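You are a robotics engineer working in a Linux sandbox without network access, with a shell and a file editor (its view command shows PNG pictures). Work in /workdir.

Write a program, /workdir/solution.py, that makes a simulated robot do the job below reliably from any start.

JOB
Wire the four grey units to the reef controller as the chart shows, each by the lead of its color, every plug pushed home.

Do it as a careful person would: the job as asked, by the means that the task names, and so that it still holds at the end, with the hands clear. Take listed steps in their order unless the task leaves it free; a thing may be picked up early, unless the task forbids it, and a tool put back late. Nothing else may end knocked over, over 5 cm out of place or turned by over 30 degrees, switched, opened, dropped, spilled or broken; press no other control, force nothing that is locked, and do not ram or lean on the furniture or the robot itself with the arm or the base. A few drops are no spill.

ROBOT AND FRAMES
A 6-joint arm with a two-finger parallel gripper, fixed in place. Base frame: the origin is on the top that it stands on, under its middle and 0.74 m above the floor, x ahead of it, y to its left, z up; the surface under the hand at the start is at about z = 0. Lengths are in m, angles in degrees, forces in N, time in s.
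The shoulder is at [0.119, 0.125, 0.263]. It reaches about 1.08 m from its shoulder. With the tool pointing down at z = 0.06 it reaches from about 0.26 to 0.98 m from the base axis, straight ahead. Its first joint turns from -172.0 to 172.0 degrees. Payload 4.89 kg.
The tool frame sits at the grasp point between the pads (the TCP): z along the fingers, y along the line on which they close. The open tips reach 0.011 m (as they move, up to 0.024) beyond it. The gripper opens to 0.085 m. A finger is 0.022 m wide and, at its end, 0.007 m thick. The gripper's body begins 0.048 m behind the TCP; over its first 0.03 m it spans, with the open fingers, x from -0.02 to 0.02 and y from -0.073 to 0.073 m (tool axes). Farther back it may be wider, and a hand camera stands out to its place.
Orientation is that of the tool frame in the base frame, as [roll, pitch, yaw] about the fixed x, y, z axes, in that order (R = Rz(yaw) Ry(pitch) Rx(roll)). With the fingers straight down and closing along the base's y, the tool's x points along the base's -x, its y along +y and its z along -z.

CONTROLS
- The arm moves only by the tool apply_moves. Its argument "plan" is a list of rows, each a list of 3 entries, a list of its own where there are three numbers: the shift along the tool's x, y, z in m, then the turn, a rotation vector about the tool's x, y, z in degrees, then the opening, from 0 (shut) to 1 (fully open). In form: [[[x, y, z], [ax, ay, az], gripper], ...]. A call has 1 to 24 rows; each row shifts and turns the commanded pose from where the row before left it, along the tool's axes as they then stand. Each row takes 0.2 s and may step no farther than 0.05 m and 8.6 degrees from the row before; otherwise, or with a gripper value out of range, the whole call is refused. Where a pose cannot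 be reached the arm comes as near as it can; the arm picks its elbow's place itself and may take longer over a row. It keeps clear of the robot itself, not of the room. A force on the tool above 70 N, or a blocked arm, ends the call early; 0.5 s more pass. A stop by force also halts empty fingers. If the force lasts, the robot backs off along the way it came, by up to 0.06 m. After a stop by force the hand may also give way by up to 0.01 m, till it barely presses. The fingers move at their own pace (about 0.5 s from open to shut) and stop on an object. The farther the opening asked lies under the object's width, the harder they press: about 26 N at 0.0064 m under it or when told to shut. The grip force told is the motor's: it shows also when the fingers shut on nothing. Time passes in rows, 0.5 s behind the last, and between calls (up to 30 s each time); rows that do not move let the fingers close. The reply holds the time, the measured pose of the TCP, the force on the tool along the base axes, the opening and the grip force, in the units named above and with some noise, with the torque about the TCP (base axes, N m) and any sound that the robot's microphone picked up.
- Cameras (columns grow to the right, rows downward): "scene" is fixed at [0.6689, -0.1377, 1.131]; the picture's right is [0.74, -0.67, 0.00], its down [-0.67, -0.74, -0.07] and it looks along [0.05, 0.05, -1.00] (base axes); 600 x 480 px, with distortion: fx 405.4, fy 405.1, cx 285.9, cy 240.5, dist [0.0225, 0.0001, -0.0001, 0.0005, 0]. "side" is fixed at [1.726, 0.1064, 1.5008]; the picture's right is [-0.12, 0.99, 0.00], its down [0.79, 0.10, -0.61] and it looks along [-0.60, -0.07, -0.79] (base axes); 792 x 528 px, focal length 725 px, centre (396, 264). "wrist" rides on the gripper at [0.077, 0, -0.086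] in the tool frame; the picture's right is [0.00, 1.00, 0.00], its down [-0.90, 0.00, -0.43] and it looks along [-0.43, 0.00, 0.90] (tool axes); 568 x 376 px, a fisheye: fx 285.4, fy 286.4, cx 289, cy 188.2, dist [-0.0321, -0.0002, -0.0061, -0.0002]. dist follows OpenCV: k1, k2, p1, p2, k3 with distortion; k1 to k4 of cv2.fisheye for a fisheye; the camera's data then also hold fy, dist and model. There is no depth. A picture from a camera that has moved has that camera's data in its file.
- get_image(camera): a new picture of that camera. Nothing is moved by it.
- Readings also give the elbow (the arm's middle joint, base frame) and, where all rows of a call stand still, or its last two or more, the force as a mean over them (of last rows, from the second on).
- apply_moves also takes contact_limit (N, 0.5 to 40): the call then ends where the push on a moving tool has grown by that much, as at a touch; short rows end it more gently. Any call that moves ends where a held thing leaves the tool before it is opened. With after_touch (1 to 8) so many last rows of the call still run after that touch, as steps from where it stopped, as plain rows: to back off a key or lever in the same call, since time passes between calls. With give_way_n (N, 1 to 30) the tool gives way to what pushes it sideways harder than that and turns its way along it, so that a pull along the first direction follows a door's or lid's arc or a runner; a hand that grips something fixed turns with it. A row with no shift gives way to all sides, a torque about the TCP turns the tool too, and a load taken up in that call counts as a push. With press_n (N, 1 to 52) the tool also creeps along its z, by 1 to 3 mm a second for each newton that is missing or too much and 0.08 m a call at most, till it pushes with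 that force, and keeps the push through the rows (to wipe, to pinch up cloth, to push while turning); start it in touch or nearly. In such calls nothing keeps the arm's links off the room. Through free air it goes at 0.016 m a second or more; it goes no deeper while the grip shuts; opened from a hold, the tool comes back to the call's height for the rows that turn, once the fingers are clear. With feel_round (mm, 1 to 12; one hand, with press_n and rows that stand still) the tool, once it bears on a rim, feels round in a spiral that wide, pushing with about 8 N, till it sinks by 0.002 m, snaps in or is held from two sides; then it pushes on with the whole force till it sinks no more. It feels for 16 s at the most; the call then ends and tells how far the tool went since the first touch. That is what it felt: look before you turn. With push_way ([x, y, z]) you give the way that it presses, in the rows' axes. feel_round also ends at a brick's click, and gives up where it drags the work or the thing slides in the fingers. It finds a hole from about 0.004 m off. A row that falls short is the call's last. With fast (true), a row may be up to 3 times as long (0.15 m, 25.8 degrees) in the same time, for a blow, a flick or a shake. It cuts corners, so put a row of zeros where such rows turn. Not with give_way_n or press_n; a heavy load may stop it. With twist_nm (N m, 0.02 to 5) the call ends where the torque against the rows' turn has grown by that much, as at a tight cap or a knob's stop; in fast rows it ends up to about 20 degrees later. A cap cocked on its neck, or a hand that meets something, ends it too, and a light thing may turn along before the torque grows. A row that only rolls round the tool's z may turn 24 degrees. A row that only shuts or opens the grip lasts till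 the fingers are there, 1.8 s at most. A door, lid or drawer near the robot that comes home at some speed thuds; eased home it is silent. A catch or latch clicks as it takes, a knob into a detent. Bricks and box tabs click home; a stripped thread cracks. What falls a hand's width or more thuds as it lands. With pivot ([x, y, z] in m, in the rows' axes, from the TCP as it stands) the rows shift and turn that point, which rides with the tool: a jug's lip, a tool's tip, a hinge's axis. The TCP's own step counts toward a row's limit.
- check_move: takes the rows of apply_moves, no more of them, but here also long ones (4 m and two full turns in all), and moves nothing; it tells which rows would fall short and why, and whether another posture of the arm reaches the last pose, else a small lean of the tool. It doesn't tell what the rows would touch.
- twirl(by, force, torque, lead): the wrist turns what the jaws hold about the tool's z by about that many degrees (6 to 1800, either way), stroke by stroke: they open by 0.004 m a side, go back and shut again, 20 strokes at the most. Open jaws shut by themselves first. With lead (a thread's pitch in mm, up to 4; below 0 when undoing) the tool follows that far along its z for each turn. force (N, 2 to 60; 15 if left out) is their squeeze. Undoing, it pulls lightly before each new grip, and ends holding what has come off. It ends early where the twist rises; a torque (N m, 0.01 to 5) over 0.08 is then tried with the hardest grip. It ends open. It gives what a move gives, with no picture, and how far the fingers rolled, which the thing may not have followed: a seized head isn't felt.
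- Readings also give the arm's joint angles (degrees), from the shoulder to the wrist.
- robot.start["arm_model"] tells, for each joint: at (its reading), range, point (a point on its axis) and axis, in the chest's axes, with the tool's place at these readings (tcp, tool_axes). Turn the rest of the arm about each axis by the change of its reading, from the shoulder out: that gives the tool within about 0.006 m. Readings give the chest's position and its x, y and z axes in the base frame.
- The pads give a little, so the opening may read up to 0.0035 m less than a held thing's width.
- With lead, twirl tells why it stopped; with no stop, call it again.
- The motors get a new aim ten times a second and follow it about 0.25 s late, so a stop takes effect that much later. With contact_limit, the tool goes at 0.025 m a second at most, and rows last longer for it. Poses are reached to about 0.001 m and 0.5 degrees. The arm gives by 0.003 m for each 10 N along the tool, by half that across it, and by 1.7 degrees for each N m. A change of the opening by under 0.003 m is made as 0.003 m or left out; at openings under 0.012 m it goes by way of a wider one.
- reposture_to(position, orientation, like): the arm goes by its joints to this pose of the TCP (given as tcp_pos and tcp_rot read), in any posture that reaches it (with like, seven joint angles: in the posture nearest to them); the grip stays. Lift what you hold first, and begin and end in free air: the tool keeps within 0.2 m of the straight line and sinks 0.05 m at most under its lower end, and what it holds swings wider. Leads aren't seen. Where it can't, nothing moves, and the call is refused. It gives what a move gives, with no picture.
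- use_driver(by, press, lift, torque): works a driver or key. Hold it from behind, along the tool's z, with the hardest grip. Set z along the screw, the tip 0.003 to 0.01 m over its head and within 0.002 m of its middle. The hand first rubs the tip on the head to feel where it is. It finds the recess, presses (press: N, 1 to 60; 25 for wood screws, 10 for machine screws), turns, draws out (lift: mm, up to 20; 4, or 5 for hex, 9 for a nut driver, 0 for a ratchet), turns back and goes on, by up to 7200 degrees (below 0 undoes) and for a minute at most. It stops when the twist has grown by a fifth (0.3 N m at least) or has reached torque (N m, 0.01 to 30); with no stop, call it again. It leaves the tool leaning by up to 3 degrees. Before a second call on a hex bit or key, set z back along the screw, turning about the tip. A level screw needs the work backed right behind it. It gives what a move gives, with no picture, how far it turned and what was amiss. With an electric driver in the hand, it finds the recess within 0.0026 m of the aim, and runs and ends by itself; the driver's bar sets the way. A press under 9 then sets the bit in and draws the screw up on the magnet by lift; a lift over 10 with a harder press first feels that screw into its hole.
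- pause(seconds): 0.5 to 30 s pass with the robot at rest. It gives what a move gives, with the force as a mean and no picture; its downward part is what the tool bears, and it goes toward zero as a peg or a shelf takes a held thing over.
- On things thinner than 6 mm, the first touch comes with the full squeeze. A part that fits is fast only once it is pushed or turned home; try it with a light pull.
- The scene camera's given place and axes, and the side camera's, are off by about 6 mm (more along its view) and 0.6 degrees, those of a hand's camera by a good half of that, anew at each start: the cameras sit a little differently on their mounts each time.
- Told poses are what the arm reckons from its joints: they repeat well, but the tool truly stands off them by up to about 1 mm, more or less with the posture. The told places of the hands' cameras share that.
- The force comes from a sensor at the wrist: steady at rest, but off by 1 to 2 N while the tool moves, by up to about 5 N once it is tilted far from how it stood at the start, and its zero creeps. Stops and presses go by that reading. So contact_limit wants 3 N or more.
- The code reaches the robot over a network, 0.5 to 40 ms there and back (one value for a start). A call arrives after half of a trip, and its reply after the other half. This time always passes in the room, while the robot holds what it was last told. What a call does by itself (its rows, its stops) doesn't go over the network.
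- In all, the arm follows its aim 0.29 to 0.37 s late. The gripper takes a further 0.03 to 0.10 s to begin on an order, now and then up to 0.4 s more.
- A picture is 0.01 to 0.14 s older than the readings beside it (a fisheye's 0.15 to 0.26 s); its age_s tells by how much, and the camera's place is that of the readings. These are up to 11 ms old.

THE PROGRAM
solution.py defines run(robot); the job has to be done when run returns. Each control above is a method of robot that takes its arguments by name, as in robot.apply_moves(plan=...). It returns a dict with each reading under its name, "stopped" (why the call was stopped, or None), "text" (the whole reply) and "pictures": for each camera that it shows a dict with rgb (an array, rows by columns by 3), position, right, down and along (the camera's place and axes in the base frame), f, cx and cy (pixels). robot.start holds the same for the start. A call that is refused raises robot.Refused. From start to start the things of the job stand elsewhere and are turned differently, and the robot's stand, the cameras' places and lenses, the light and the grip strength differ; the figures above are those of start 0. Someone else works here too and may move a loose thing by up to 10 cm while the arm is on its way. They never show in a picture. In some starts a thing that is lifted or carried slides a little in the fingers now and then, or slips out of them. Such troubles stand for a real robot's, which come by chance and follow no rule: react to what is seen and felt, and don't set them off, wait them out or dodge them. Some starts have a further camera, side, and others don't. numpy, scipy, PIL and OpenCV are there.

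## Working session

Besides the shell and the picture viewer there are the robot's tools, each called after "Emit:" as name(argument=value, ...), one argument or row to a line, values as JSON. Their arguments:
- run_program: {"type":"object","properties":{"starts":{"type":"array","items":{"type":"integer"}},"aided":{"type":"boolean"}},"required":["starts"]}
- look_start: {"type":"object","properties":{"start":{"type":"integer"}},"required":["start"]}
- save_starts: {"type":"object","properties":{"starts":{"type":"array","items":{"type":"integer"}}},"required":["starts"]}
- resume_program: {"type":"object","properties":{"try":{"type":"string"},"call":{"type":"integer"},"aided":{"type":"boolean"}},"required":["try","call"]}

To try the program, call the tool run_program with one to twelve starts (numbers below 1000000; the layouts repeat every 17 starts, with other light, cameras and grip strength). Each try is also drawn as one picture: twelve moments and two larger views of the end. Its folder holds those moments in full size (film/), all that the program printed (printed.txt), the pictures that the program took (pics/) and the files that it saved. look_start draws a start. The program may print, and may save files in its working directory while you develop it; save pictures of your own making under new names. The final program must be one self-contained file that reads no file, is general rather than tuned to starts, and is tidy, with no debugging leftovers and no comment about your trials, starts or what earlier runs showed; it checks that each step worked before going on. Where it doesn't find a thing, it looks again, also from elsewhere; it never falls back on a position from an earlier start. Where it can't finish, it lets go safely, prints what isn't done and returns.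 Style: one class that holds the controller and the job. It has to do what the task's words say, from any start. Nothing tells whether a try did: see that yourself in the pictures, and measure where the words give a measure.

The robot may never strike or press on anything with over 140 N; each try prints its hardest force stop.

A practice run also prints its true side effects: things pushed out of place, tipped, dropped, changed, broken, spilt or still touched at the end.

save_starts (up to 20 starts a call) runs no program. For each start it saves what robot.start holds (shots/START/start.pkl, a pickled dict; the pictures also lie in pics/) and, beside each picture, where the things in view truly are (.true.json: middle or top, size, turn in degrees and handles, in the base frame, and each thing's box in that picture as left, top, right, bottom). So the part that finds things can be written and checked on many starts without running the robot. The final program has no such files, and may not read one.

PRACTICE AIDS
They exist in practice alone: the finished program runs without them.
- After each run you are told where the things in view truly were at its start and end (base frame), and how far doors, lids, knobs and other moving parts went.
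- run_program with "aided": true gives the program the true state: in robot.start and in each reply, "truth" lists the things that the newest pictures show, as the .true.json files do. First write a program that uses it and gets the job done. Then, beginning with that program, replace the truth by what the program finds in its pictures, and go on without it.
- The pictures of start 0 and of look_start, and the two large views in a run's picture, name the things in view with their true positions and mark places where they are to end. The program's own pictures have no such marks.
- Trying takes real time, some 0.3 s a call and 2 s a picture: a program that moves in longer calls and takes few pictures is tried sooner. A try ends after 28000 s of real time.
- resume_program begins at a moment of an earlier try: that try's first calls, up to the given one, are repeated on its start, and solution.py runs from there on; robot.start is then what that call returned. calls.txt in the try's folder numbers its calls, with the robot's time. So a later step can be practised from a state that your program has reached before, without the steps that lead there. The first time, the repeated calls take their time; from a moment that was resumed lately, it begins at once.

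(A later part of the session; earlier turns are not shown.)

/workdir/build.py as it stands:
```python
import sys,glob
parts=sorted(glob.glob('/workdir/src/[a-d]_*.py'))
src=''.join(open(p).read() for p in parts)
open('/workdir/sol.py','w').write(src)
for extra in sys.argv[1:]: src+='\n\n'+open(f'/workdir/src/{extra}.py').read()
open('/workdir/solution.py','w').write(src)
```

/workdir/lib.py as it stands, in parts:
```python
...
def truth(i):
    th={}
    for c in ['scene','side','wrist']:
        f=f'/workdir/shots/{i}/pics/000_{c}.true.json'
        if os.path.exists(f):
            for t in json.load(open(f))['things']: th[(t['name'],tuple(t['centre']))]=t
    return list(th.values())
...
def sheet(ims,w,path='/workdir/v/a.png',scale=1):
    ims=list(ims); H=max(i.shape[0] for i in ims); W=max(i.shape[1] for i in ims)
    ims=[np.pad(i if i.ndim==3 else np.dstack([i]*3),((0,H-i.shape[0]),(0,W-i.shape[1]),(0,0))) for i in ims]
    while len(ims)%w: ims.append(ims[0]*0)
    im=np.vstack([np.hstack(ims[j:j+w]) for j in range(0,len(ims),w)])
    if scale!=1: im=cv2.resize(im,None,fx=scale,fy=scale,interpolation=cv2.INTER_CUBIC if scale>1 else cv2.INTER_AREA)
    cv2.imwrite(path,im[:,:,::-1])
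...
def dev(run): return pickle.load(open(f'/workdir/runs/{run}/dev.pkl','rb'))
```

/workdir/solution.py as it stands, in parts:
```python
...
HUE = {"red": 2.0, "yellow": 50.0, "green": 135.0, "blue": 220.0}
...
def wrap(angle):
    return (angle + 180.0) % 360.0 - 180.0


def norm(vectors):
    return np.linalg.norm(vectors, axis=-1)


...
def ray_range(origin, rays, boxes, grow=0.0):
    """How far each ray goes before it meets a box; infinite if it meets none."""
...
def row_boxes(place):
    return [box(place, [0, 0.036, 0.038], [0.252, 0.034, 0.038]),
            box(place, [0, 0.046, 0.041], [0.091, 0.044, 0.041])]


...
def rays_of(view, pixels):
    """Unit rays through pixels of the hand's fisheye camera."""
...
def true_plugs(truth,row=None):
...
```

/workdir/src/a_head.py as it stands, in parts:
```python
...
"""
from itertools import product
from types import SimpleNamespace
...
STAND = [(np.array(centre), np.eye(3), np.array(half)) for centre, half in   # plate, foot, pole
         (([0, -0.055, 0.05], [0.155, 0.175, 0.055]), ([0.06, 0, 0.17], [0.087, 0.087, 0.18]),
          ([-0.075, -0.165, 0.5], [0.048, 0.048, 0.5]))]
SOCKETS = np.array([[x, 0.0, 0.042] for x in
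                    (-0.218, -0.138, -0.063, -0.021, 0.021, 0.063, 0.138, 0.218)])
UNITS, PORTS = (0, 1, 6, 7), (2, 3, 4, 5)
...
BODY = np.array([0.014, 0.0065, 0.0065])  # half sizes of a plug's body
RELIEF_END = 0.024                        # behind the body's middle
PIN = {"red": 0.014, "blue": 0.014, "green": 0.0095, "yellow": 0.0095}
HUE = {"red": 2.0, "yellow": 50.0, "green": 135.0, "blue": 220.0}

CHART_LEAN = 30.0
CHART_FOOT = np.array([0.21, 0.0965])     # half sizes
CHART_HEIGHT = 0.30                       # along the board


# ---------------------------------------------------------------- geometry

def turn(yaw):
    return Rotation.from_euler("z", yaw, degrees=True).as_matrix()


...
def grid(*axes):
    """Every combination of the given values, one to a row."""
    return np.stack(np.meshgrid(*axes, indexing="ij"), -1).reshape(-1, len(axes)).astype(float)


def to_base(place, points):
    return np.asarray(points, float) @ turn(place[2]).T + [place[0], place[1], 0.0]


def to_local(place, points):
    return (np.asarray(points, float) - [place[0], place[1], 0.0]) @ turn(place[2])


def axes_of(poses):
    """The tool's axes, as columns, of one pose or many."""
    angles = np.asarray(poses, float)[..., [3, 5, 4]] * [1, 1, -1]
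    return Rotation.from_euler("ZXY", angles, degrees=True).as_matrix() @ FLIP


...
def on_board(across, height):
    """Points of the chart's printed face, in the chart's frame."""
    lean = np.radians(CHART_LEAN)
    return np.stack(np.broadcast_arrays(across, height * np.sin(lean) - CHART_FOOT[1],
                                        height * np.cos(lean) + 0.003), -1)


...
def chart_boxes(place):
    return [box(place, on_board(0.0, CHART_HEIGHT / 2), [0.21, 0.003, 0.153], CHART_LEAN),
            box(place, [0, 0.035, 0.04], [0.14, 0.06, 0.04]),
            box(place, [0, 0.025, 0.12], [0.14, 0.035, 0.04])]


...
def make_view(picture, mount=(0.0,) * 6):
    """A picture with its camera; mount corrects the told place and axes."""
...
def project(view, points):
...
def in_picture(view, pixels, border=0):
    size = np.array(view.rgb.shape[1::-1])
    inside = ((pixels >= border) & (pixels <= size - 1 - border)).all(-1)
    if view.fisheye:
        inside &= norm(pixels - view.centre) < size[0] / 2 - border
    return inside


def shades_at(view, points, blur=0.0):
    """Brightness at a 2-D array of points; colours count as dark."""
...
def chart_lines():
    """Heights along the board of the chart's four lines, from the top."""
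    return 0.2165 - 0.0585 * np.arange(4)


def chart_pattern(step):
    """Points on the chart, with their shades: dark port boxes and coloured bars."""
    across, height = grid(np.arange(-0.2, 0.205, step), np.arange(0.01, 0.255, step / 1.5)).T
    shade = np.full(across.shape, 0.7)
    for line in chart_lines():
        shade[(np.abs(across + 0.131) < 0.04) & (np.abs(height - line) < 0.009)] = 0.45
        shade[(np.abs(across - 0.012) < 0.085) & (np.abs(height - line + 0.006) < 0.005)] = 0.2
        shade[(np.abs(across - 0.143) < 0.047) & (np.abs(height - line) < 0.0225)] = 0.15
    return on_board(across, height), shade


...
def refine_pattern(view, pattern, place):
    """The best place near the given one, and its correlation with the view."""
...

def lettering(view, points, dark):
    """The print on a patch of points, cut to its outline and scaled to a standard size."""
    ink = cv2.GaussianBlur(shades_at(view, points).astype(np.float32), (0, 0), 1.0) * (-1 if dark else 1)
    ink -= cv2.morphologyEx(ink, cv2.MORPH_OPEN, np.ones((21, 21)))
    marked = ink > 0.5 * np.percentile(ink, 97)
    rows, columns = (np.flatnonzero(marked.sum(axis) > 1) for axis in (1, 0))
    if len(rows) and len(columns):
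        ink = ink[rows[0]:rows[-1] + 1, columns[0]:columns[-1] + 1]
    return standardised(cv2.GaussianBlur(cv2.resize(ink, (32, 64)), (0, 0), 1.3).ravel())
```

View /workdir/v/a.png

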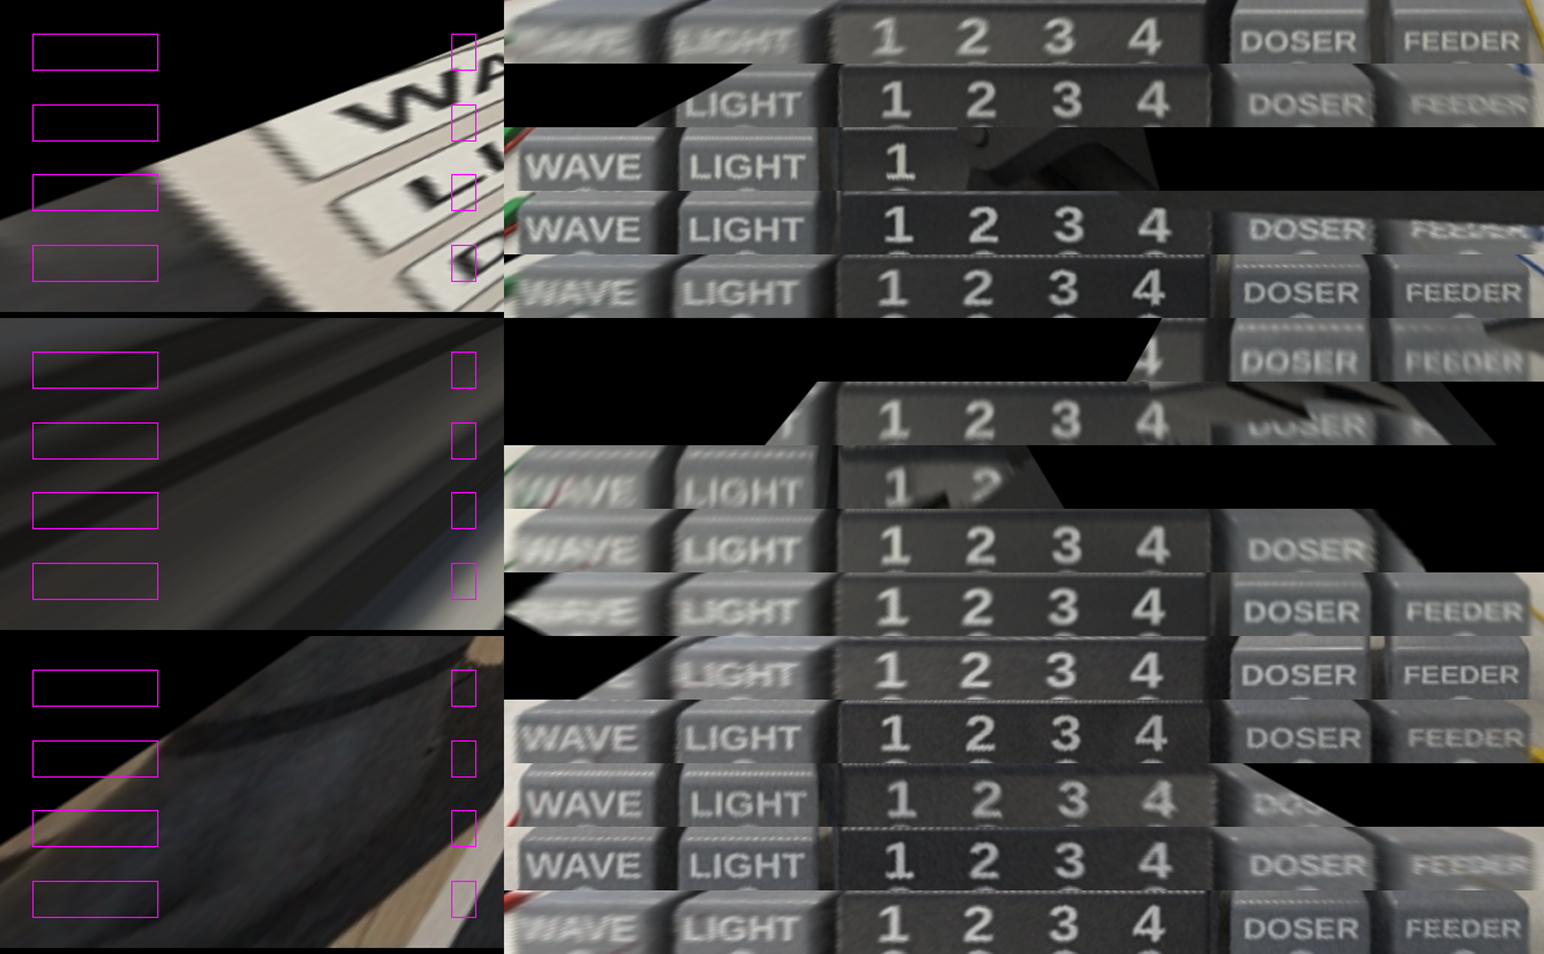

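```bash
cd /workdir && python - <<'E'
s=open('/workdir/src/a_head.py').read()
s=s[:s.index('def lettering(')]+'''def likeness(label, patch):
    """How well a label matches some part of a patch, at any likely size."""
    best = -1.0
    for scale, shape in product(np.arange(0.7, 1.3, 0.04), (0.8, 0.9, 1.0, 1.12)):
        sized = cv2.resize(label, None, fx=scale * shape, fy=scale)
        if all(np.less_equal(sized.shape, patch.shape)):
            best = max(best, cv2.matchTemplate(patch, sized, cv2.TM_CCOEFF_NORMED).max())
    return best


def print_at(view, points, count):
    """The fine detail of the brightness on a patch of points, in so many columns."""
    shades = shades_at(view, points.reshape(count, -1, 3)).astype(np.float32)
    return cv2.GaussianBlur(shades, (0, 0), 1.0) - cv2.GaussianBlur(shades, (0, 0), 6.0)


def match_labels(chart_view, chart, row_views, row):
    """How well the name and the port on each line of the chart match the label of each socket."""
    scores = np.zeros((len(chart_lines()), len(SOCKETS)))
    for index, socket in enumerate(SOCKETS):
        field = NAME_FIELD if index in UNITS else PORT_FIELD
        xs, zs = np.arange(*field.label_x, 0.0005), np.arange(*field.label_z, 0.0005)
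        label = to_base(row, grid(socket[0] + xs, [0.0005], zs))
        labels = [print_at(view, label, len(xs)) for view in row_views
                  if in_picture(view, project(view, label)).all()]
        across, heights = (np.arange(*span, 0.0005 * field.scale) for span in (field.across, (-0.023, 0.023)))
        for number, height in enumerate(chart_lines()):
            points = to_base(chart, on_board(*grid(across, height + heights).T))
            patch = field.ink * print_at(chart_view, points, len(across))
            scores[number, index] = max((likeness(seen, patch) for seen in labels), default=0.0)
    return scores
'''
s=s.replace('''# along the board
''','''# along the board
# Where a socket's label is printed on its housing, and where and how large on the chart.
NAME_FIELD = SimpleNamespace(label_x=(-0.029, 0.029), label_z=(0.0525, 0.0675),
                             across=(-0.192, -0.064), scale=1.65, ink=-1)
PORT_FIELD = SimpleNamespace(label_x=(-0.01, 0.01), label_z=(0.0505, 0.0745),
                             across=(0.163, 0.191), scale=0.75, ink=1)
''')
s=s.replace("np.abs(across + 0.131)","np.abs(across + 0.128)").replace("np.abs(across - 0.012)","np.abs(across - 0.015)").replace("np.abs(across - 0.143)","np.abs(across - 0.146)").replace("0.2165 - ","0.218 - ")
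open('/workdir/src/a_head.py','w').write(s)
E
python build.py dev x2; cat > t14.py <<'E'
from solution import *
import lib,os,itertools
C=pickle.load(open('cal10.pkl','rb')); ims=[]
def samp(v,P):
    px=project(v,P).astype(np.float32); return cv2.remap(v.rgb,px[...,0],px[...,1],cv2.INTER_LINEAR)
for i in [0,1,2,3,4,5,6,7,8,10,12,14]:
    D=lib.dev(f'010_start{i}'); m,row=C[i]; v=make_view(D['pics'][3]['p'],m)
    sc,ch=refine_pattern(v,chart_pattern(0.004),D['chart']); T=[t for t in D['pics'][3]['truth'] if 'chart' in t['name']][0]
    RV=[make_view(p['p'],m) for p in D['pics'][4:] if 'plug' not in p and p['pose'][2]<0.25]; t=time.time()
    S=match_labels(v,ch,RV,row); o=[]
    for G in (UNITS,PORTS):
        ps=sorted(((S[range(4),p].sum(),p) for p in itertools.permutations(G)),reverse=True); o.append((ps[0][1],S[range(4),ps[0][1]].round(2),round(ps[0][0]-ps[1][0],2)))
    print(i,round(sc,2),to_local(ch,T['centre']).round(4)[:2],*o[0],*o[1],round(time.time()-t,1))
    if i in(1,3,8):
        h,a=np.meshgrid(np.arange(0.26,0,-0.001),np.arange(-0.21,0.21,0.001),indexing='ij'); im=samp(v,to_base(ch,on_board(a,h)))
        for l in chart_lines():
            for x0,x1 in(NAME_FIELD.across,PORT_FIELD.across): cv2.rectangle(im,(int(210+x0*1000),int(260-l*1000-23)),(int(210+x1*1000),int(260-l*1000+23)),(255,0,255))
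        ims.append(im)
lib.sheet(ims,3,scale=1)
E
python t14.py
```

```text
0 0.77 [ 0.001  -0.0013] (0, 1, 6, 7) [0.91 0.93 0.89 0.85] 0.71 (3, 5, 2, 4) [0.97 0.95 0.95 0.93] 0.41 2.9
1 0.75 [-0.0005 -0.0027] (0, 1, 6, 7) [0.92 0.96 0.94 0.9 ] 0.78 (3, 5, 2, 4) [0.97 0.96 0.96 0.95] 0.43 3.3
2 0.75 [0.0008 0.0002] (0, 1, 6, 7) [0.48 0.76 0.89 0.81] 0.42 (3, 5, 2, 4) [0.95 0.97 0.95 0.95] 0.46 2.0
3 0.76 [ 0.0006 -0.0023] (0, 1, 6, 7) [0.66 0.82 0.89 0.81] 0.55 (3, 5, 2, 4) [0.94 0.89 0.9  0.86] 0.46 2.4
4 0.77 [ 0.0026 -0.0011] (0, 1, 6, 7) [0.92 0.94 0.94 0.89] 0.76 (3, 5, 2, 4) [0.97 0.96 0.96 0.95] 0.49 3.8
5 0.76 [-0.0002 -0.0022] (0, 1, 6, 7) [0.69 0.84 0.87 0.82] 0.57 (3, 5, 2, 4) [0.96 0.96 0.95 0.93] 0.45 2.5
6 0.77 [ 0.0004 -0.0015] (0, 1, 6, 7) [0.94 0.95 0.94 0.93] 0.79 (3, 5, 2, 4) [0.98 0.97 0.98 0.96] 0.46 3.4
7 0.76 [ 0.002  -0.0018] (0, 1, 6, 7) [0.95 0.95 0.93 0.9 ] 0.76 (3, 5, 2, 4) [0.97 0.97 0.93 0.93] 0.5 3.3
8 0.77 [ 0.0019 -0.001 ] (0, 1, 6, 7) [0.93 0.92 0.93 0.92] 0.77 (3, 5, 2, 4) [0.97 0.96 0.96 0.95] 0.44 3.1
10 0.78 [ 0.0015 -0.0023] (0, 1, 6, 7) [0.93 0.93 0.9  0.9 ] 0.74 (3, 5, 2, 4) [0.95 0.94 0.92 0.92] 0.42 3.3
12 0.76 [ 0.0006 -0.0019] (0, 1, 6, 7) [0.91 0.94 0.92 0.89] 0.77 (3, 5, 2, 4) [0.97 0.96 0.94 0.94] 0.47 3.3
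14 0.78 [ 0.0012 -0.0006] (0, 1, 6, 7) [0.73 0.83 0.93 0.89] 0.75 (3, 5, 2, 4) [0.96 0.94 0.92 0.92] 0.5 2.5
```

View /workdir/v/a.png

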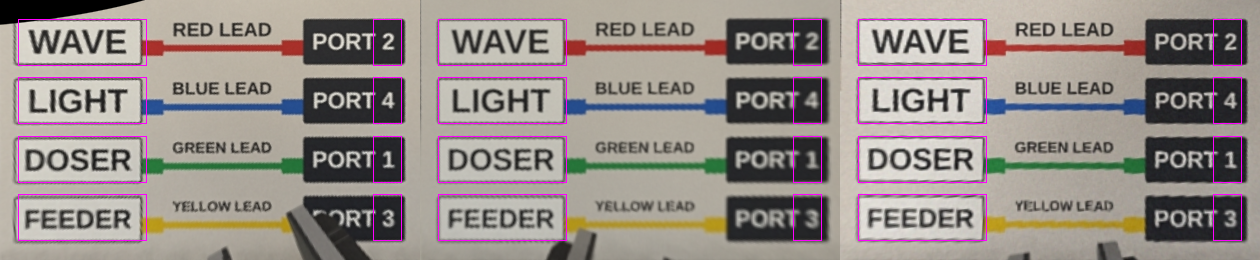

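```bash
cd /workdir && cat > t15.py <<'E'
from solution import *
import lib,os,itertools,collections
C=pickle.load(open('cal10.pkl','rb')); S=collections.defaultdict(list); ims=[]
for i in [0,1,2,3,4,5,6,7,8,10,12,14]:
    D=lib.dev(f'010_start{i}'); m,row=C[i]; W=[]
    for p in D['pics'][4:]:
        if 'plug' not in p and p['pose'][2]<0.25: continue
        v=make_view(p['p'],m); px=project(v,to_base(row,grid(np.arange(-0.55,0.55,0.01),np.arange(-0.15,0.4,0.01),[0]))); px=px[in_picture(v,px,5)&(px[:,1]<210)].astype(int)
        t=v.rgb[px[:,1],px[:,0]].astype(float); t=t[t.sum(1)>np.median(t.sum(1))*0.8]; w=np.median(t,0); W.append(w)
        hsv=cv2.cvtColor((cv2.GaussianBlur(v.rgb.astype(np.float32),(0,0),0.6)/w).astype(np.float32),cv2.COLOR_RGB2HSV)
        tt=hsv[px[:,1],px[:,0]]; S['table'].append(np.percentile(tt[tt[:,2]>0.4],90,0))
        for c,q in true_plugs(p['truth']):
            u=project(v,q[:3]+[0,0,0.004])
            if in_picture(v,u,10) and u[1]<205 and norm(q[:3]-v.origin)<0.55 and np.isinf(ray_range(v.origin,rays_of(v,u),row_boxes(row))):
                h=hsv[int(round(u[1])),int(round(u[0]))].copy(); h[0]=wrap(h[0]-HUE[c])+HUE[c]; S[c].append(h)
        if 'plug' in p and i in(0,3,6,7):
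            u=project(v,p['plug'][1][:3]).astype(int); sl=np.s_[max(u[1]-40,0):u[1]+45,u[0]-35:u[0]+35]; ims.append(np.vstack([v.rgb[sl],np.dstack([(hsv[sl][...,1]*255).astype(np.uint8)]*3)]))
    print(i,np.median(W,0))
for c,a in S.items(): print(c,len(a),np.percentile(a,[0,3,50,97,100],0).T.round(2).tolist())
lib.sheet(ims,12,scale=2)
E
python t15.py
```

```text
0 [159. 147. 125.]
1 [152.5 148.  138.5]
2 [183.  178.  161.5]
3 [169. 164. 152.]
4 [163. 153. 144.]
5 [161. 154. 139.]
6 [156.5 155.5 141. ]
7 [180.   169.   153.25]
8 [180.  174.5 166. ]
10 [175.  169.5 155. ]
12 [165. 157. 152.]
14 [179. 178. 187.]
table 88 [[206.52, 212.38, 260.24, 330.53, 331.65], [0.02, 0.02, 0.06, 0.12, 0.19], [1.05, 1.06, 1.14, 1.37, 1.94]]
blue 88 [[219.39, 219.51, 220.9, 222.79, 222.99], [0.52, 0.55, 0.66, 0.73, 0.76], [0.67, 0.7, 0.88, 1.01, 1.05]]
yellow 87 [[44.48, 45.21, 47.32, 48.69, 49.39], [0.59, 0.63, 0.76, 0.84, 0.85], [0.8, 0.88, 1.08, 1.2, 1.32]]
red 33 [[-0.07, 0.14, 0.82, 1.55, 1.57], [0.52, 0.53, 0.6, 0.65, 0.67], [0.79, 0.82, 1.05, 1.16, 1.3]]
green 45 [[133.44, 133.66, 135.63, 137.91, 138.14], [0.44, 0.44, 0.52, 0.6, 0.61], [0.61, 0.63, 0.78, 0.92, 1.09]]
```

View /workdir/v/a.png

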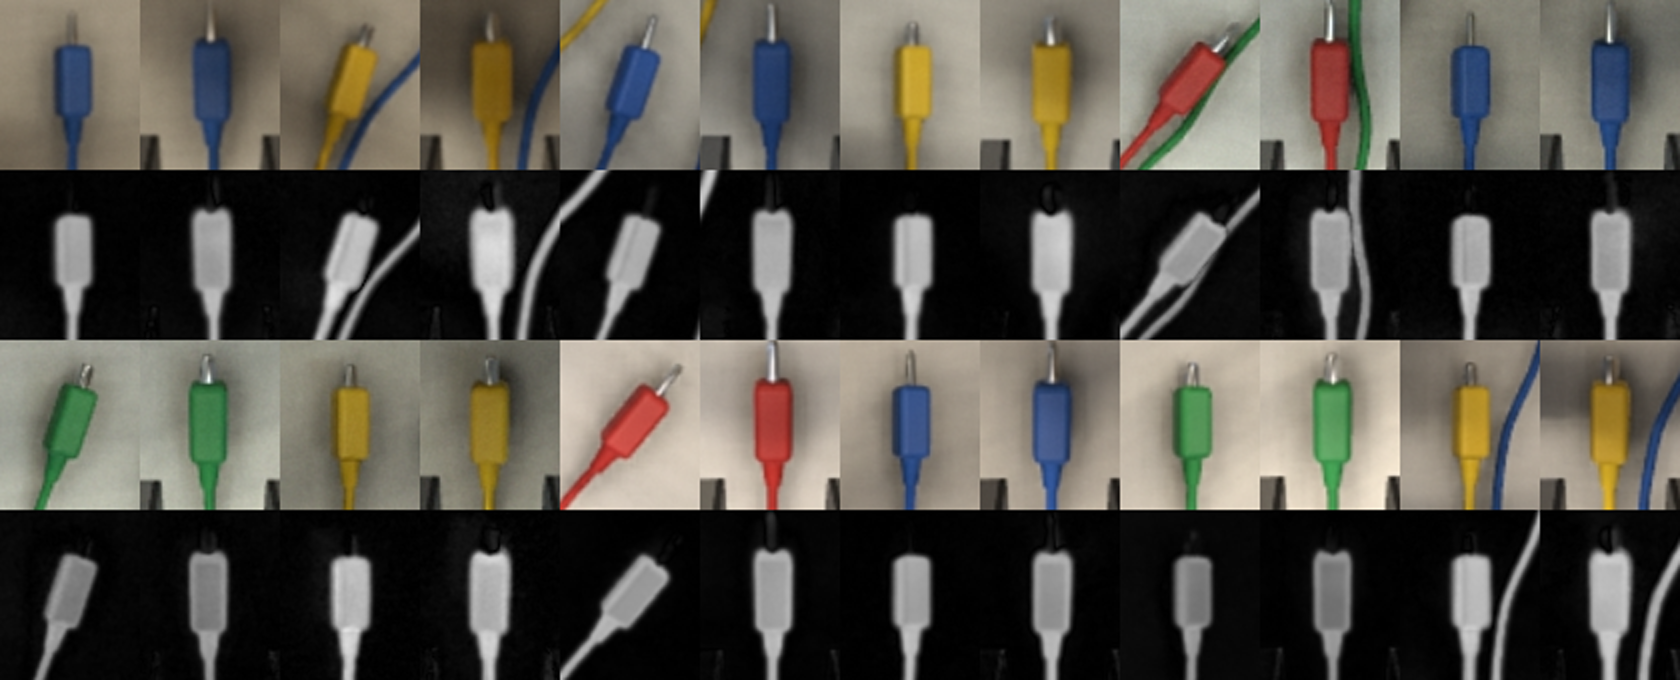

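```bash
cd /workdir && python - <<'E'
s=open('/workdir/src/a_head.py').read()
a=s.index('PIN = {'); b=s.index('\nCHART_LEAN')
s=s[:a]+'''PIN = {"red": 0.014, "blue": 0.014, "green": 0.0095, "yellow": 0.0095}
TINTS = {"red": (1, 18, 0.6), "blue": (223, 14, 0.64),     # hue, its spread, saturation
         "green": (136, 25, 0.5), "yellow": (50, 11, 0.72)}
TABLE = np.array([[-0.64, -0.23], [0.64, 0.52]])           # corners, in the row's frame
'''+s[b:]
open('/workdir/src/a_head.py','w').write(s)
E
cat > src/c_plugs.py <<'E'


# --------------------------------------------------------------- the leads

def finger_boxes(pose, width):
    axes = axes_of(pose)
    return [(pose[:3] + axes @ [0, side * (width / 2 + out), z], axes, np.array(half))
            for side in (-1, 1) for out, z, half in ((0.0045, 0.003, (0.012, 0.005, 0.023)),
                                                     (0.007, -0.035, (0.014, 0.014, 0.024)),
                                                     (0.03, -0.05, (0.02, 0.03, 0.028)))]


def add_tints(view, row, fingers, others):
    """Adds to a view how much of each lead's colour each pixel shows, and what lies before it.

    The fingers and the other boxes hide what is behind them.
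    """
    pixels = np.dstack(np.meshgrid(*map(np.arange, view.rgb.shape[1::-1])))
    view.rays = rays_of(view, pixels)
    to_table = view.origin[2] / np.maximum(-view.rays[..., 2], 0.05)
    to_row = ray_range(view.origin, view.rays, row_boxes(row))
    view.range = np.minimum(to_table, to_row)
    spots = to_local(row, view.origin + view.rays * view.range[..., None])[..., :2]
    view.known = in_picture(view, pixels, 2) & np.isinf(ray_range(view.origin, view.rays, fingers))
    view.bench = (view.known & ((spots > TABLE[0]) & (spots < TABLE[1])).all(-1)
                  & (ray_range(view.origin, view.rays, others, 0.005) > view.range))
    smooth = cv2.GaussianBlur(view.rgb.astype(np.float32), (0, 0), 0.6)
    table = view.bench & np.isinf(to_row)
    white = np.median(smooth[table if table.sum() > 2000 else view.known], 0)
    hue, saturation, value = cv2.split(cv2.cvtColor(smooth / (white + 1), cv2.COLOR_RGB2HSV))
    saturation *= np.clip(value / 0.3, 0, 1)
    view.tints = {colour: np.clip((saturation / full - 0.25) / 0.55, 0, 1) * (np.abs(wrap(hue - middle)) < spread)
                  for colour, (middle, spread, full) in TINTS.items()}
    return view


def tint_at(view, colours, points):
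    """How much of these colours the view shows at the points."""
    pixels = project(view, points)
    tint = sum(view.tints[colour] for colour in colours)
    return ndimage.map_coordinates(tint, [pixels[..., 1], pixels[..., 0]], order=1)


def lead_points(view, colours):
    """The points of the bench at which the view shows these colours."""
    marked = view.bench & (sum(view.tints[colour] for colour in colours) > 0.6)
    return view.origin + view.rays[marked] * (view.range[marked][:, None] - 0.003)


def plug_parts():
    """Corner points of a plug's body, and of its strain relief with the first bit of cord."""
    body = (grid(*[(-1, 1)] * 3)[:, None] * (BODY - 0.0015 * (1 - np.eye(3)))).reshape(-1, 3)
    round_it = np.arange(8) * np.pi / 4
    tail = [np.c_[np.full(8, -behind), radius * np.cos(round_it), radius * np.sin(round_it)]
            for behind, radius in ((BODY[0], 0.0038), (RELIEF_END + 0.004, 0.002))]
    return body, np.vstack(tail)


def outline_distance(view, plug, pixels):
    """How many pixels outside the outline of a plug at that pose each pixel lies."""
    distances = []
    for part in plug_parts():
        corners = project(view, plug[:3] + part @ axes_of(plug).T)
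        hull = corners[cv2.convexHull(corners.astype(np.float32), returnPoints=False)[:, 0]]
        normals = (np.roll(hull, -1, 0) - hull)[:, ::-1] * [1, -1]
        normals /= norm(normals)[:, None] + 1e-9
        distances.append((pixels @ normals.T - (hull * normals).sum(1)).max(1))
    return np.minimum(*distances)


def fit_plug(views, colour, guess, spread):
    """The pose of a plug whose outline fits the views, and how well it does, up to 1.

    The spread tells how far it may be off, along and about the guess's own axes.
    """
    windows = []
    for view in views:
        scale = view.focal[0] / norm(guess[:3] - view.origin)
        span = np.arange(-int(0.04 * scale), int(0.04 * scale) + 1, max(1, round(scale / 1100)))
        pixels = np.round(project(view, guess[:3])) + grid(span, span)
        pixels = pixels[in_picture(view, pixels) & (outline_distance(view, guess, pixels) < 0.009 * scale)]
        at = tuple(pixels.astype(int).T[::-1])
        known = view.known[at] & (view.range[at] > norm(guess[:3] - view.origin) - 0.03)
        known &= sum(tint[at] for name, tint in view.tints.items() if name != colour) < 0.3
        if known.sum() < 30:
            return guess, 0.0
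        windows.append((view, scale, pixels[known], view.tints[colour][at][known]))

    def placed(change):
        change = change[:6] * spread
        return guess + np.r_[axes_of(guess) @ change[:3], change[3:]]

    def misfit(change, soft):
        errors = [change]
        for view, scale, pixels, tint in windows:
            outside = outline_distance(view, placed(change), pixels) - 0.3 * change[6]
            errors.append(2 * (0.5 - 0.5 * np.tanh(outside / max(1.0, soft * scale)) - tint))
        return np.concatenate(errors)

    change = np.zeros(7)
    for soft in (0.0025, 0.0):
        change = least_squares(misfit, change, args=(soft,), method="lm", ftol=1e-3, max_nfev=80).x
    scores = []
    for view, scale, pixels, tint in windows:
        outside = outline_distance(view, placed(change), pixels) - 0.3 * change[6]
        inner, rim = outside < -0.5, (outside > 1) & (outside < 2 + 0.002 * scale)
        scores.append(tint[inner].sum() / (inner.sum() + 5) - tint[rim].sum() / (rim.sum() + 1))
    return placed(change), min(scores)


def find_plugs(view, colour):
    """The poses of the plugs of a colour that lie on the bench in a view, likeliest first."""
    tint = (view.tints[colour] * view.bench).astype(np.float32)
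    levels = np.clip(np.round(2 * np.log2(0.004 * view.focal[0] / view.range)), 1, 7)
    cores = np.zeros(tint.shape, bool)
    for level in np.unique(levels[tint > 0.5]):
        cores |= (levels == level) & (cv2.GaussianBlur(tint, (0, 0), 2 ** (level / 2)) > 0.68)
    labels, count = ndimage.label(cores & (view.range < 0.8))
    found = []
    for label in 1 + np.argsort(-np.bincount(labels.ravel())[1:count + 1])[:5]:
        rays, ranges = view.rays[labels == label], view.range[labels == label]
        height = np.median(view.origin[2] + rays[:, 2] * ranges) + BODY[2]
        points = view.origin + rays * ((height - view.origin[2]) / rays[:, 2:])
        if len(points) < 6:
            continue
        along = np.linalg.svd(points - points.mean(0), full_matrices=False)[2][0]
        heading = np.degrees(np.arctan2(along[1], along[0]))
        found.append(max((fit_plug([view], colour, np.r_[points.mean(0), heading + about, 0, 0],
                                   [0.004, 0.004, 0.001, 15, 1, 0]) for about in (0, 180)),
                         key=lambda fit: fit[1]))
    return [plug for plug, score in sorted(found, key=lambda fit: -fit[1]) if score > 0.65]
E
python build.py dev x2; cat > t16.py <<'E'
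from solution import *
import lib,os,itertools,collections
C=pickle.load(open('cal10.pkl','rb')); E1=[];E2=[]; ims=[]
def err(p,q): return np.r_[(p[:3]-q[:3])@turn(q[3])*1000,wrap(p[3]-q[3]),p[4],p[5]]
for i in [0,1,2,3,4,5,6,7,8,10,12,14][int(sys.argv[1])::2]:
    D=lib.dev(f'010_start{i}'); m,row=C[i]; prev=None; T=[];
    ALL=true_plugs(lib.truth(i))
    for k,p in enumerate(D['pics']):
        if k<4 or 'plug' not in p and p['pose'][2]<0.25: continue
        t=time.time(); v=add_tints(make_view(p['p'],m),row,finger_boxes(p['pose'],p['width']),chart_boxes(D['chart'])+STAND); t1=time.time()
        if 'plug' not in p:
            for c in TINTS:
                F=find_plugs(v,c); Q=[q for cc,q in ALL if cc==c]
                for f in F:
                    q=min(Q,key=lambda q:norm(q[:3]-f[:3])); e=err(f,q); E1.append(np.r_[e,fit_plug([v],c,f,np.zeros(6))[1]])
                    if norm(e[:3])>5 or abs(e[3])>12: print(i,k,c,'bad',e.round(1),norm(f[:3]-v.origin).round(2),E1[-1][-1].round(2))
                for q in Q:
                    u=project(v,q[:3])
                    if in_picture(v,u,10) and v.bench[int(u[1]),int(u[0])] and v.range[int(u[1]),int(u[0])]>norm(q[:3]-v.origin) and not any(norm(f[:3]-q[:3])<0.01 for f in F) and norm(q[:3]-v.origin)<0.7: print(i,k,c,'missed',u,norm(q[:3]-v.origin))
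            T.append((t1-t,time.time()-t1))
        else:
            c,q=p['plug']
            if prev is not None and np.allclose(prev[1],q):
                f=min(find_plugs(v,c),key=lambda f:norm(q[:3]-f[:3])); t=time.time(); f,s=fit_plug([prev[0],v],c,f,[0.004,0.004,0.004,8,8,4]); E2.append(np.r_[err(f,q),s,time.time()-t])
            prev=(v,q)
    if len(ims)<2: im=v.rgb.copy(); im[~v.known,0]+=60; ims.append(im)
print(np.mean(T,0)); print(np.percentile(E1,[0,5,50,95,100],0).round(2)); print(np.percentile(E2,[0,5,50,95,100],0).round(2))
if sys.argv[1]=='0': lib.sheet(ims,2)
E
export OMP_NUM_THREADS=1 OPENBLAS_NUM_THREADS=1; python t16.py 0 > /tmp/o0 & python t16.py 1 >/tmp/o1; wait; cat /tmp/o0 /tmp/o1
```

```text
[0.3101 0.3538]
[[-3.34 -2.15 -0.62 -2.56 -0.37  0.    0.85]
 [-1.67 -0.5  -0.59 -1.14 -0.32  0.    0.89]
 [-0.68  0.37 -0.48  0.07 -0.02  0.    0.91]
 [ 0.11  1.72 -0.4   1.34  0.19  0.    0.93]
 [ 0.51  2.   -0.3   3.02  0.23  0.    0.93]]
[[ -1.63  -0.8   -2.4   -1.24 -10.96  -9.3    0.9    0.07]
 [ -1.57  -0.76  -1.98  -1.13  -9.46  -7.09   0.91   0.08]
 [ -1.01  -0.18  -1.24  -0.63  -4.06  -4.96   0.93   0.1 ]
 [ -0.5    0.73  -0.52   0.09  -1.84  -3.47   0.94   0.16]
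 [ -0.39   0.94  -0.4    0.18  -1.37  -1.98   0.94   0.17]]
[0.3177 0.2981]
[[-2.66 -1.34 -0.65 -1.51 -0.41  0.    0.89]
 [-2.02 -1.2  -0.61 -1.02 -0.31  0.    0.89]
 [-0.47  0.17 -0.49  0.04  0.01  0.    0.91]
 [ 0.57  1.16 -0.39  1.14  0.38  0.    0.92]
 [ 0.6   1.39 -0.33  1.23  0.47  0.    0.93]]
[[-1.79 -0.77 -2.41 -1.28 -5.55 -8.2   0.91  0.08]
 [-1.61 -0.75 -1.85 -1.16 -5.43 -7.53  0.91  0.08]
 [-0.86 -0.42 -0.7  -0.49 -4.18 -5.28  0.93  0.1 ]
 [-0.23  0.36  0.65 -0.21 -1.8  -3.24  0.94  0.11]
 [-0.11  0.36  0.8  -0.17 -1.77 -3.2   0.94  0.11]]
```

View /workdir/v/a.png

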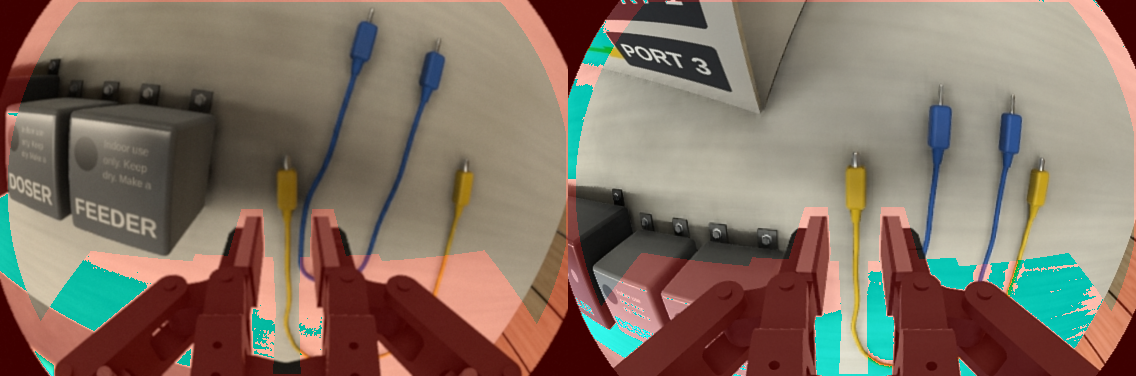

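```bash
cd /workdir && cat > t17.py <<'E'
from solution import *
import solution,lib
C=pickle.load(open('cal10.pkl','rb')); sets=[]
for i in [0,1,2,3,4,5,6,7,8,10,12,14]:
    D=lib.dev(f'010_start{i}'); m,row=C[i]; prev=None
    for k,p in enumerate(D['pics']):
        if 'plug' not in p: continue
        v=add_tints(make_view(p['p'],m),row,finger_boxes(p['pose'],p['width']),chart_boxes(D['chart'])+STAND); c,q=p['plug']; q=q.copy(); q[2]=0.0065
        if prev is not None and np.allclose(prev[1],q): sets.append(([prev[0],v],c,fit_plug([prev[0],v],c,q,[.004,.004,.002,5,0,0])[0]))
        prev=(v,q)
W=[]
for vs,c,q in sets:
    w=[]
    for v in vs:
        px=np.round(project(v,q[:3]))+grid(*[np.arange(-60,61)]*2); px=px[in_picture(v,px)&(np.abs(outline_distance(v,q,px))<4)]; at=tuple(px.astype(int).T[::-1])
        k=v.known[at]&(sum(t[at] for n,t in v.tints.items() if n!=c)<0.3)&(norm(px-project(v,q[:3]-0.03*axes_of(q)[:,0]))>7); w.append((v,px[k],v.tints[c][at][k]))
    W.append(w)
def parts(s):
    L,w,ch,ce,r1,r2=s*1e-3
    b=np.array([[L,w-ch-ce*.4,w-ce],[L,w-ce,w-ch-ce*.4],[L-ce,w,w-ch],[L-ce,w-ch,w]]); body=(grid(*[(-1,1)]*3)[:,None]*b).reshape(-1,3); a=np.arange(8)*np.pi/4
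    return body,np.vstack([np.c_[np.full(8,-x),r*np.cos(a),r*np.sin(a)] for x,r in((L,r1),(0.028,r2))])
def res(s):
    P=parts(s); solution.plug_parts=lambda:P
    return np.concatenate([0.5-0.5*np.tanh(outline_distance(v,q,px))-t for (vs,c,q),w in zip(sets,W) for v,px,t in w])
s=np.array([14,6.5,1.5,1,3.8,2.])
for it in range(3):
    r=least_squares(res,s,diff_step=1e-3); s=r.x; print(s.round(2),r.cost)
    sets=[(vs,c,fit_plug(vs,c,q,[.004,.004,.002,5,0,0])[0]) for vs,c,q in sets]
for sp in ([.004,.004,.004,8,8,4],[.004,.004,.004,8,8,0]):
    F=np.array([fit_plug(vs,c,q,sp)[0] for vs,c,q in sets]); print(np.percentile(F[:,[2,4,5]]*[1000,1,1],[0,10,50,90,100],0).round(1).T)
ims=[]
for vs,c,q in sets[::5]:
    for v in vs:
        u=np.round(project(v,q[:3])); px=u+grid(np.arange(-30,31),np.arange(-35,50)); at=tuple(px.astype(int).T[::-1]); ims.append(np.clip(128+200*(v.tints[c][at]-0.5+0.5*np.tanh(outline_distance(v,q,px))),0,255).reshape(61,-1).T.astype(np.uint8))
lib.sheet(ims,7,scale=3)
E
python t17.py
```

```text
[14.42  6.55  3.43  2.61  4.37  1.79] 495.3943444110443
[14.43  6.55  3.48  2.62  4.36  1.78] 482.51286945968263
[14.43  6.55  3.48  2.62  4.36  1.78] 482.9851381334453
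[[ 5.1  6.1  7.   7.7  8.8]
 [-3.3 -0.7  0.2  1.   1.9]
 [-5.6 -2.8 -0.8  0.8  2.7]]
[[ 5.1  6.1  7.1  7.7  8.9]
 [-3.4 -0.6  0.3  1.3  1.9]
 [ 0.   0.   0.   0.   0. ]]
```

View /workdir/v/a.png

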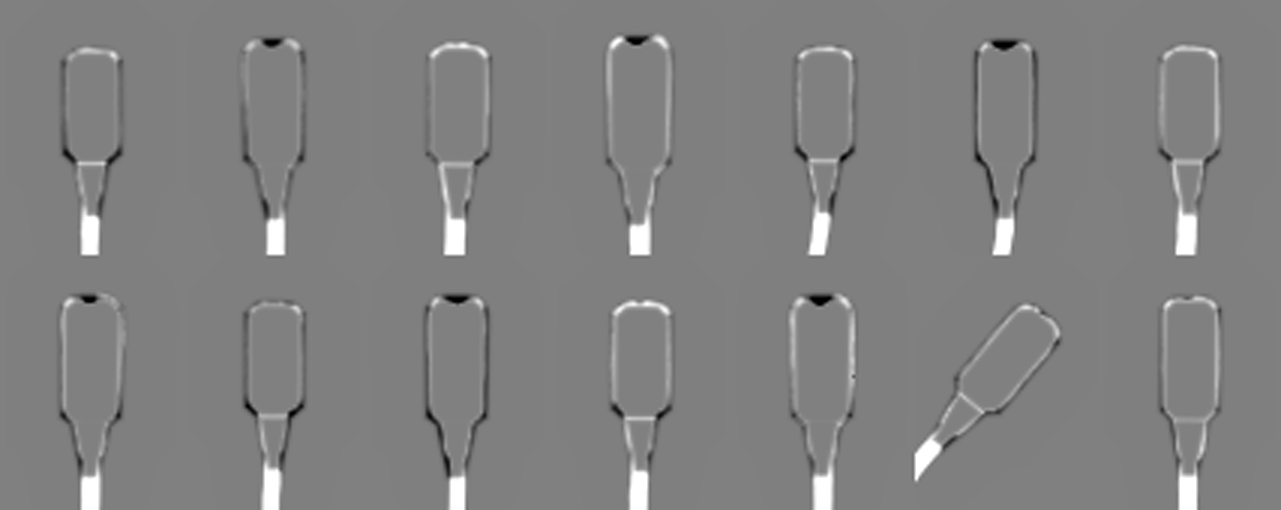

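```bash
cd /workdir && python - <<'E'
s=open('/workdir/src/c_plugs.py').read()
a=s.index('def plug_parts'); b=s.index('def fit_plug')
s=s[:a]+'''@cache
def plug_parts():
    """Points round a plug's body, its strain relief with the first bit of cord, and its pin."""
    corner = grid(*[(0, 1)] * 3)[1:]
    body = grid(*[(-1, 1)] * 3)[:, None] * (BODY + 0.0025 * (corner / norm(corner)[:, None] - 1))
    angles = np.arange(8) * np.pi / 4

    def cone(*ends):
        return np.vstack([np.c_[np.full(8, x), r * np.cos(angles), r * np.sin(angles)] for x, r in ends])

    return (body.reshape(-1, 3), cone((-0.01, 0.0046), (-0.028, 0.002)),
            cone((BODY[0], 0.0025), (BODY[0] + 0.01, 0.0025)))


def outline_distance(view, plug, pixels):
    """How many pixels outside the coloured outline of a plug at that pose each pixel lies."""
    axes, distances = axes_of(plug), []
    for part in plug_parts():
        corners = project(view, plug[:3] + part @ axes.T)
        hull = corners[cv2.convexHull(corners.astype(np.float32), returnPoints=False)[:, 0]]
        normals = (np.roll(hull, -1, 0) - hull)[:, ::-1] * [1, -1]
        normals /= norm(normals)[:, None] + 1e-9
        distances.append((pixels @ normals.T - (hull * normals).sum(1)).max(1))
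    body, tail, pin = distances
    pin_in_front = (view.origin - plug[:3]) @ axes[:, 0] > BODY[0]
    return np.maximum(np.minimum(body, tail), -pin if pin_in_front else -np.inf)


'''+s[b:]
open('/workdir/src/c_plugs.py','w').write(s)
s=open('/workdir/src/a_head.py').read()
s=s.replace('from itertools','from functools import cache\nfrom itertools')
open('/workdir/src/a_head.py','w').write(s)
s=open('t17.py').read()
a=s.index('def parts'); b=s.index('def res')
s=s[:a]+'''def parts(s):
    L,w,ch,rp,r1,r2=s*1e-3; corner=grid(*[(0,1)]*3)[1:]; a=np.arange(8)*np.pi/4
    cone=lambda *e:np.vstack([np.c_[np.full(8,x),r*np.cos(a),r*np.sin(a)] for x,r in e])
    return (grid(*[(-1,1)]*3)[:,None]*([L,w,w]+ch*(corner/norm(corner)[:,None]-1))).reshape(-1,3),cone((-0.01,r1),(-0.028,r2)),cone((L,rp),(L+.01,rp))
'''+s[b:].replace('[14,6.5,1.5,1,3.8,2.]','[14,6.5,2.5,2.5,4.6,2.]')
open('t17.py','w').write(s)
E
python build.py dev x2; python t17.py
```

```text
[14.47  6.63  3.85  2.72  5.31  1.86] 310.0992093915329
[14.54  6.63  3.91  2.65  5.27  1.85] 320.8209993744888
[14.57  6.63  3.94  2.57  5.26  1.85] 329.2970538840948
[[ 5.1  6.   7.   7.6  8.5]
 [-2.8 -1.3  0.1  1.   1.7]
 [-5.  -2.2 -0.4  1.   1.7]]
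[[ 5.1  6.1  7.   7.7  8.7]
 [-2.8 -1.3  0.2  1.1  1.9]
 [ 0.   0.   0.   0.   0. ]]
```

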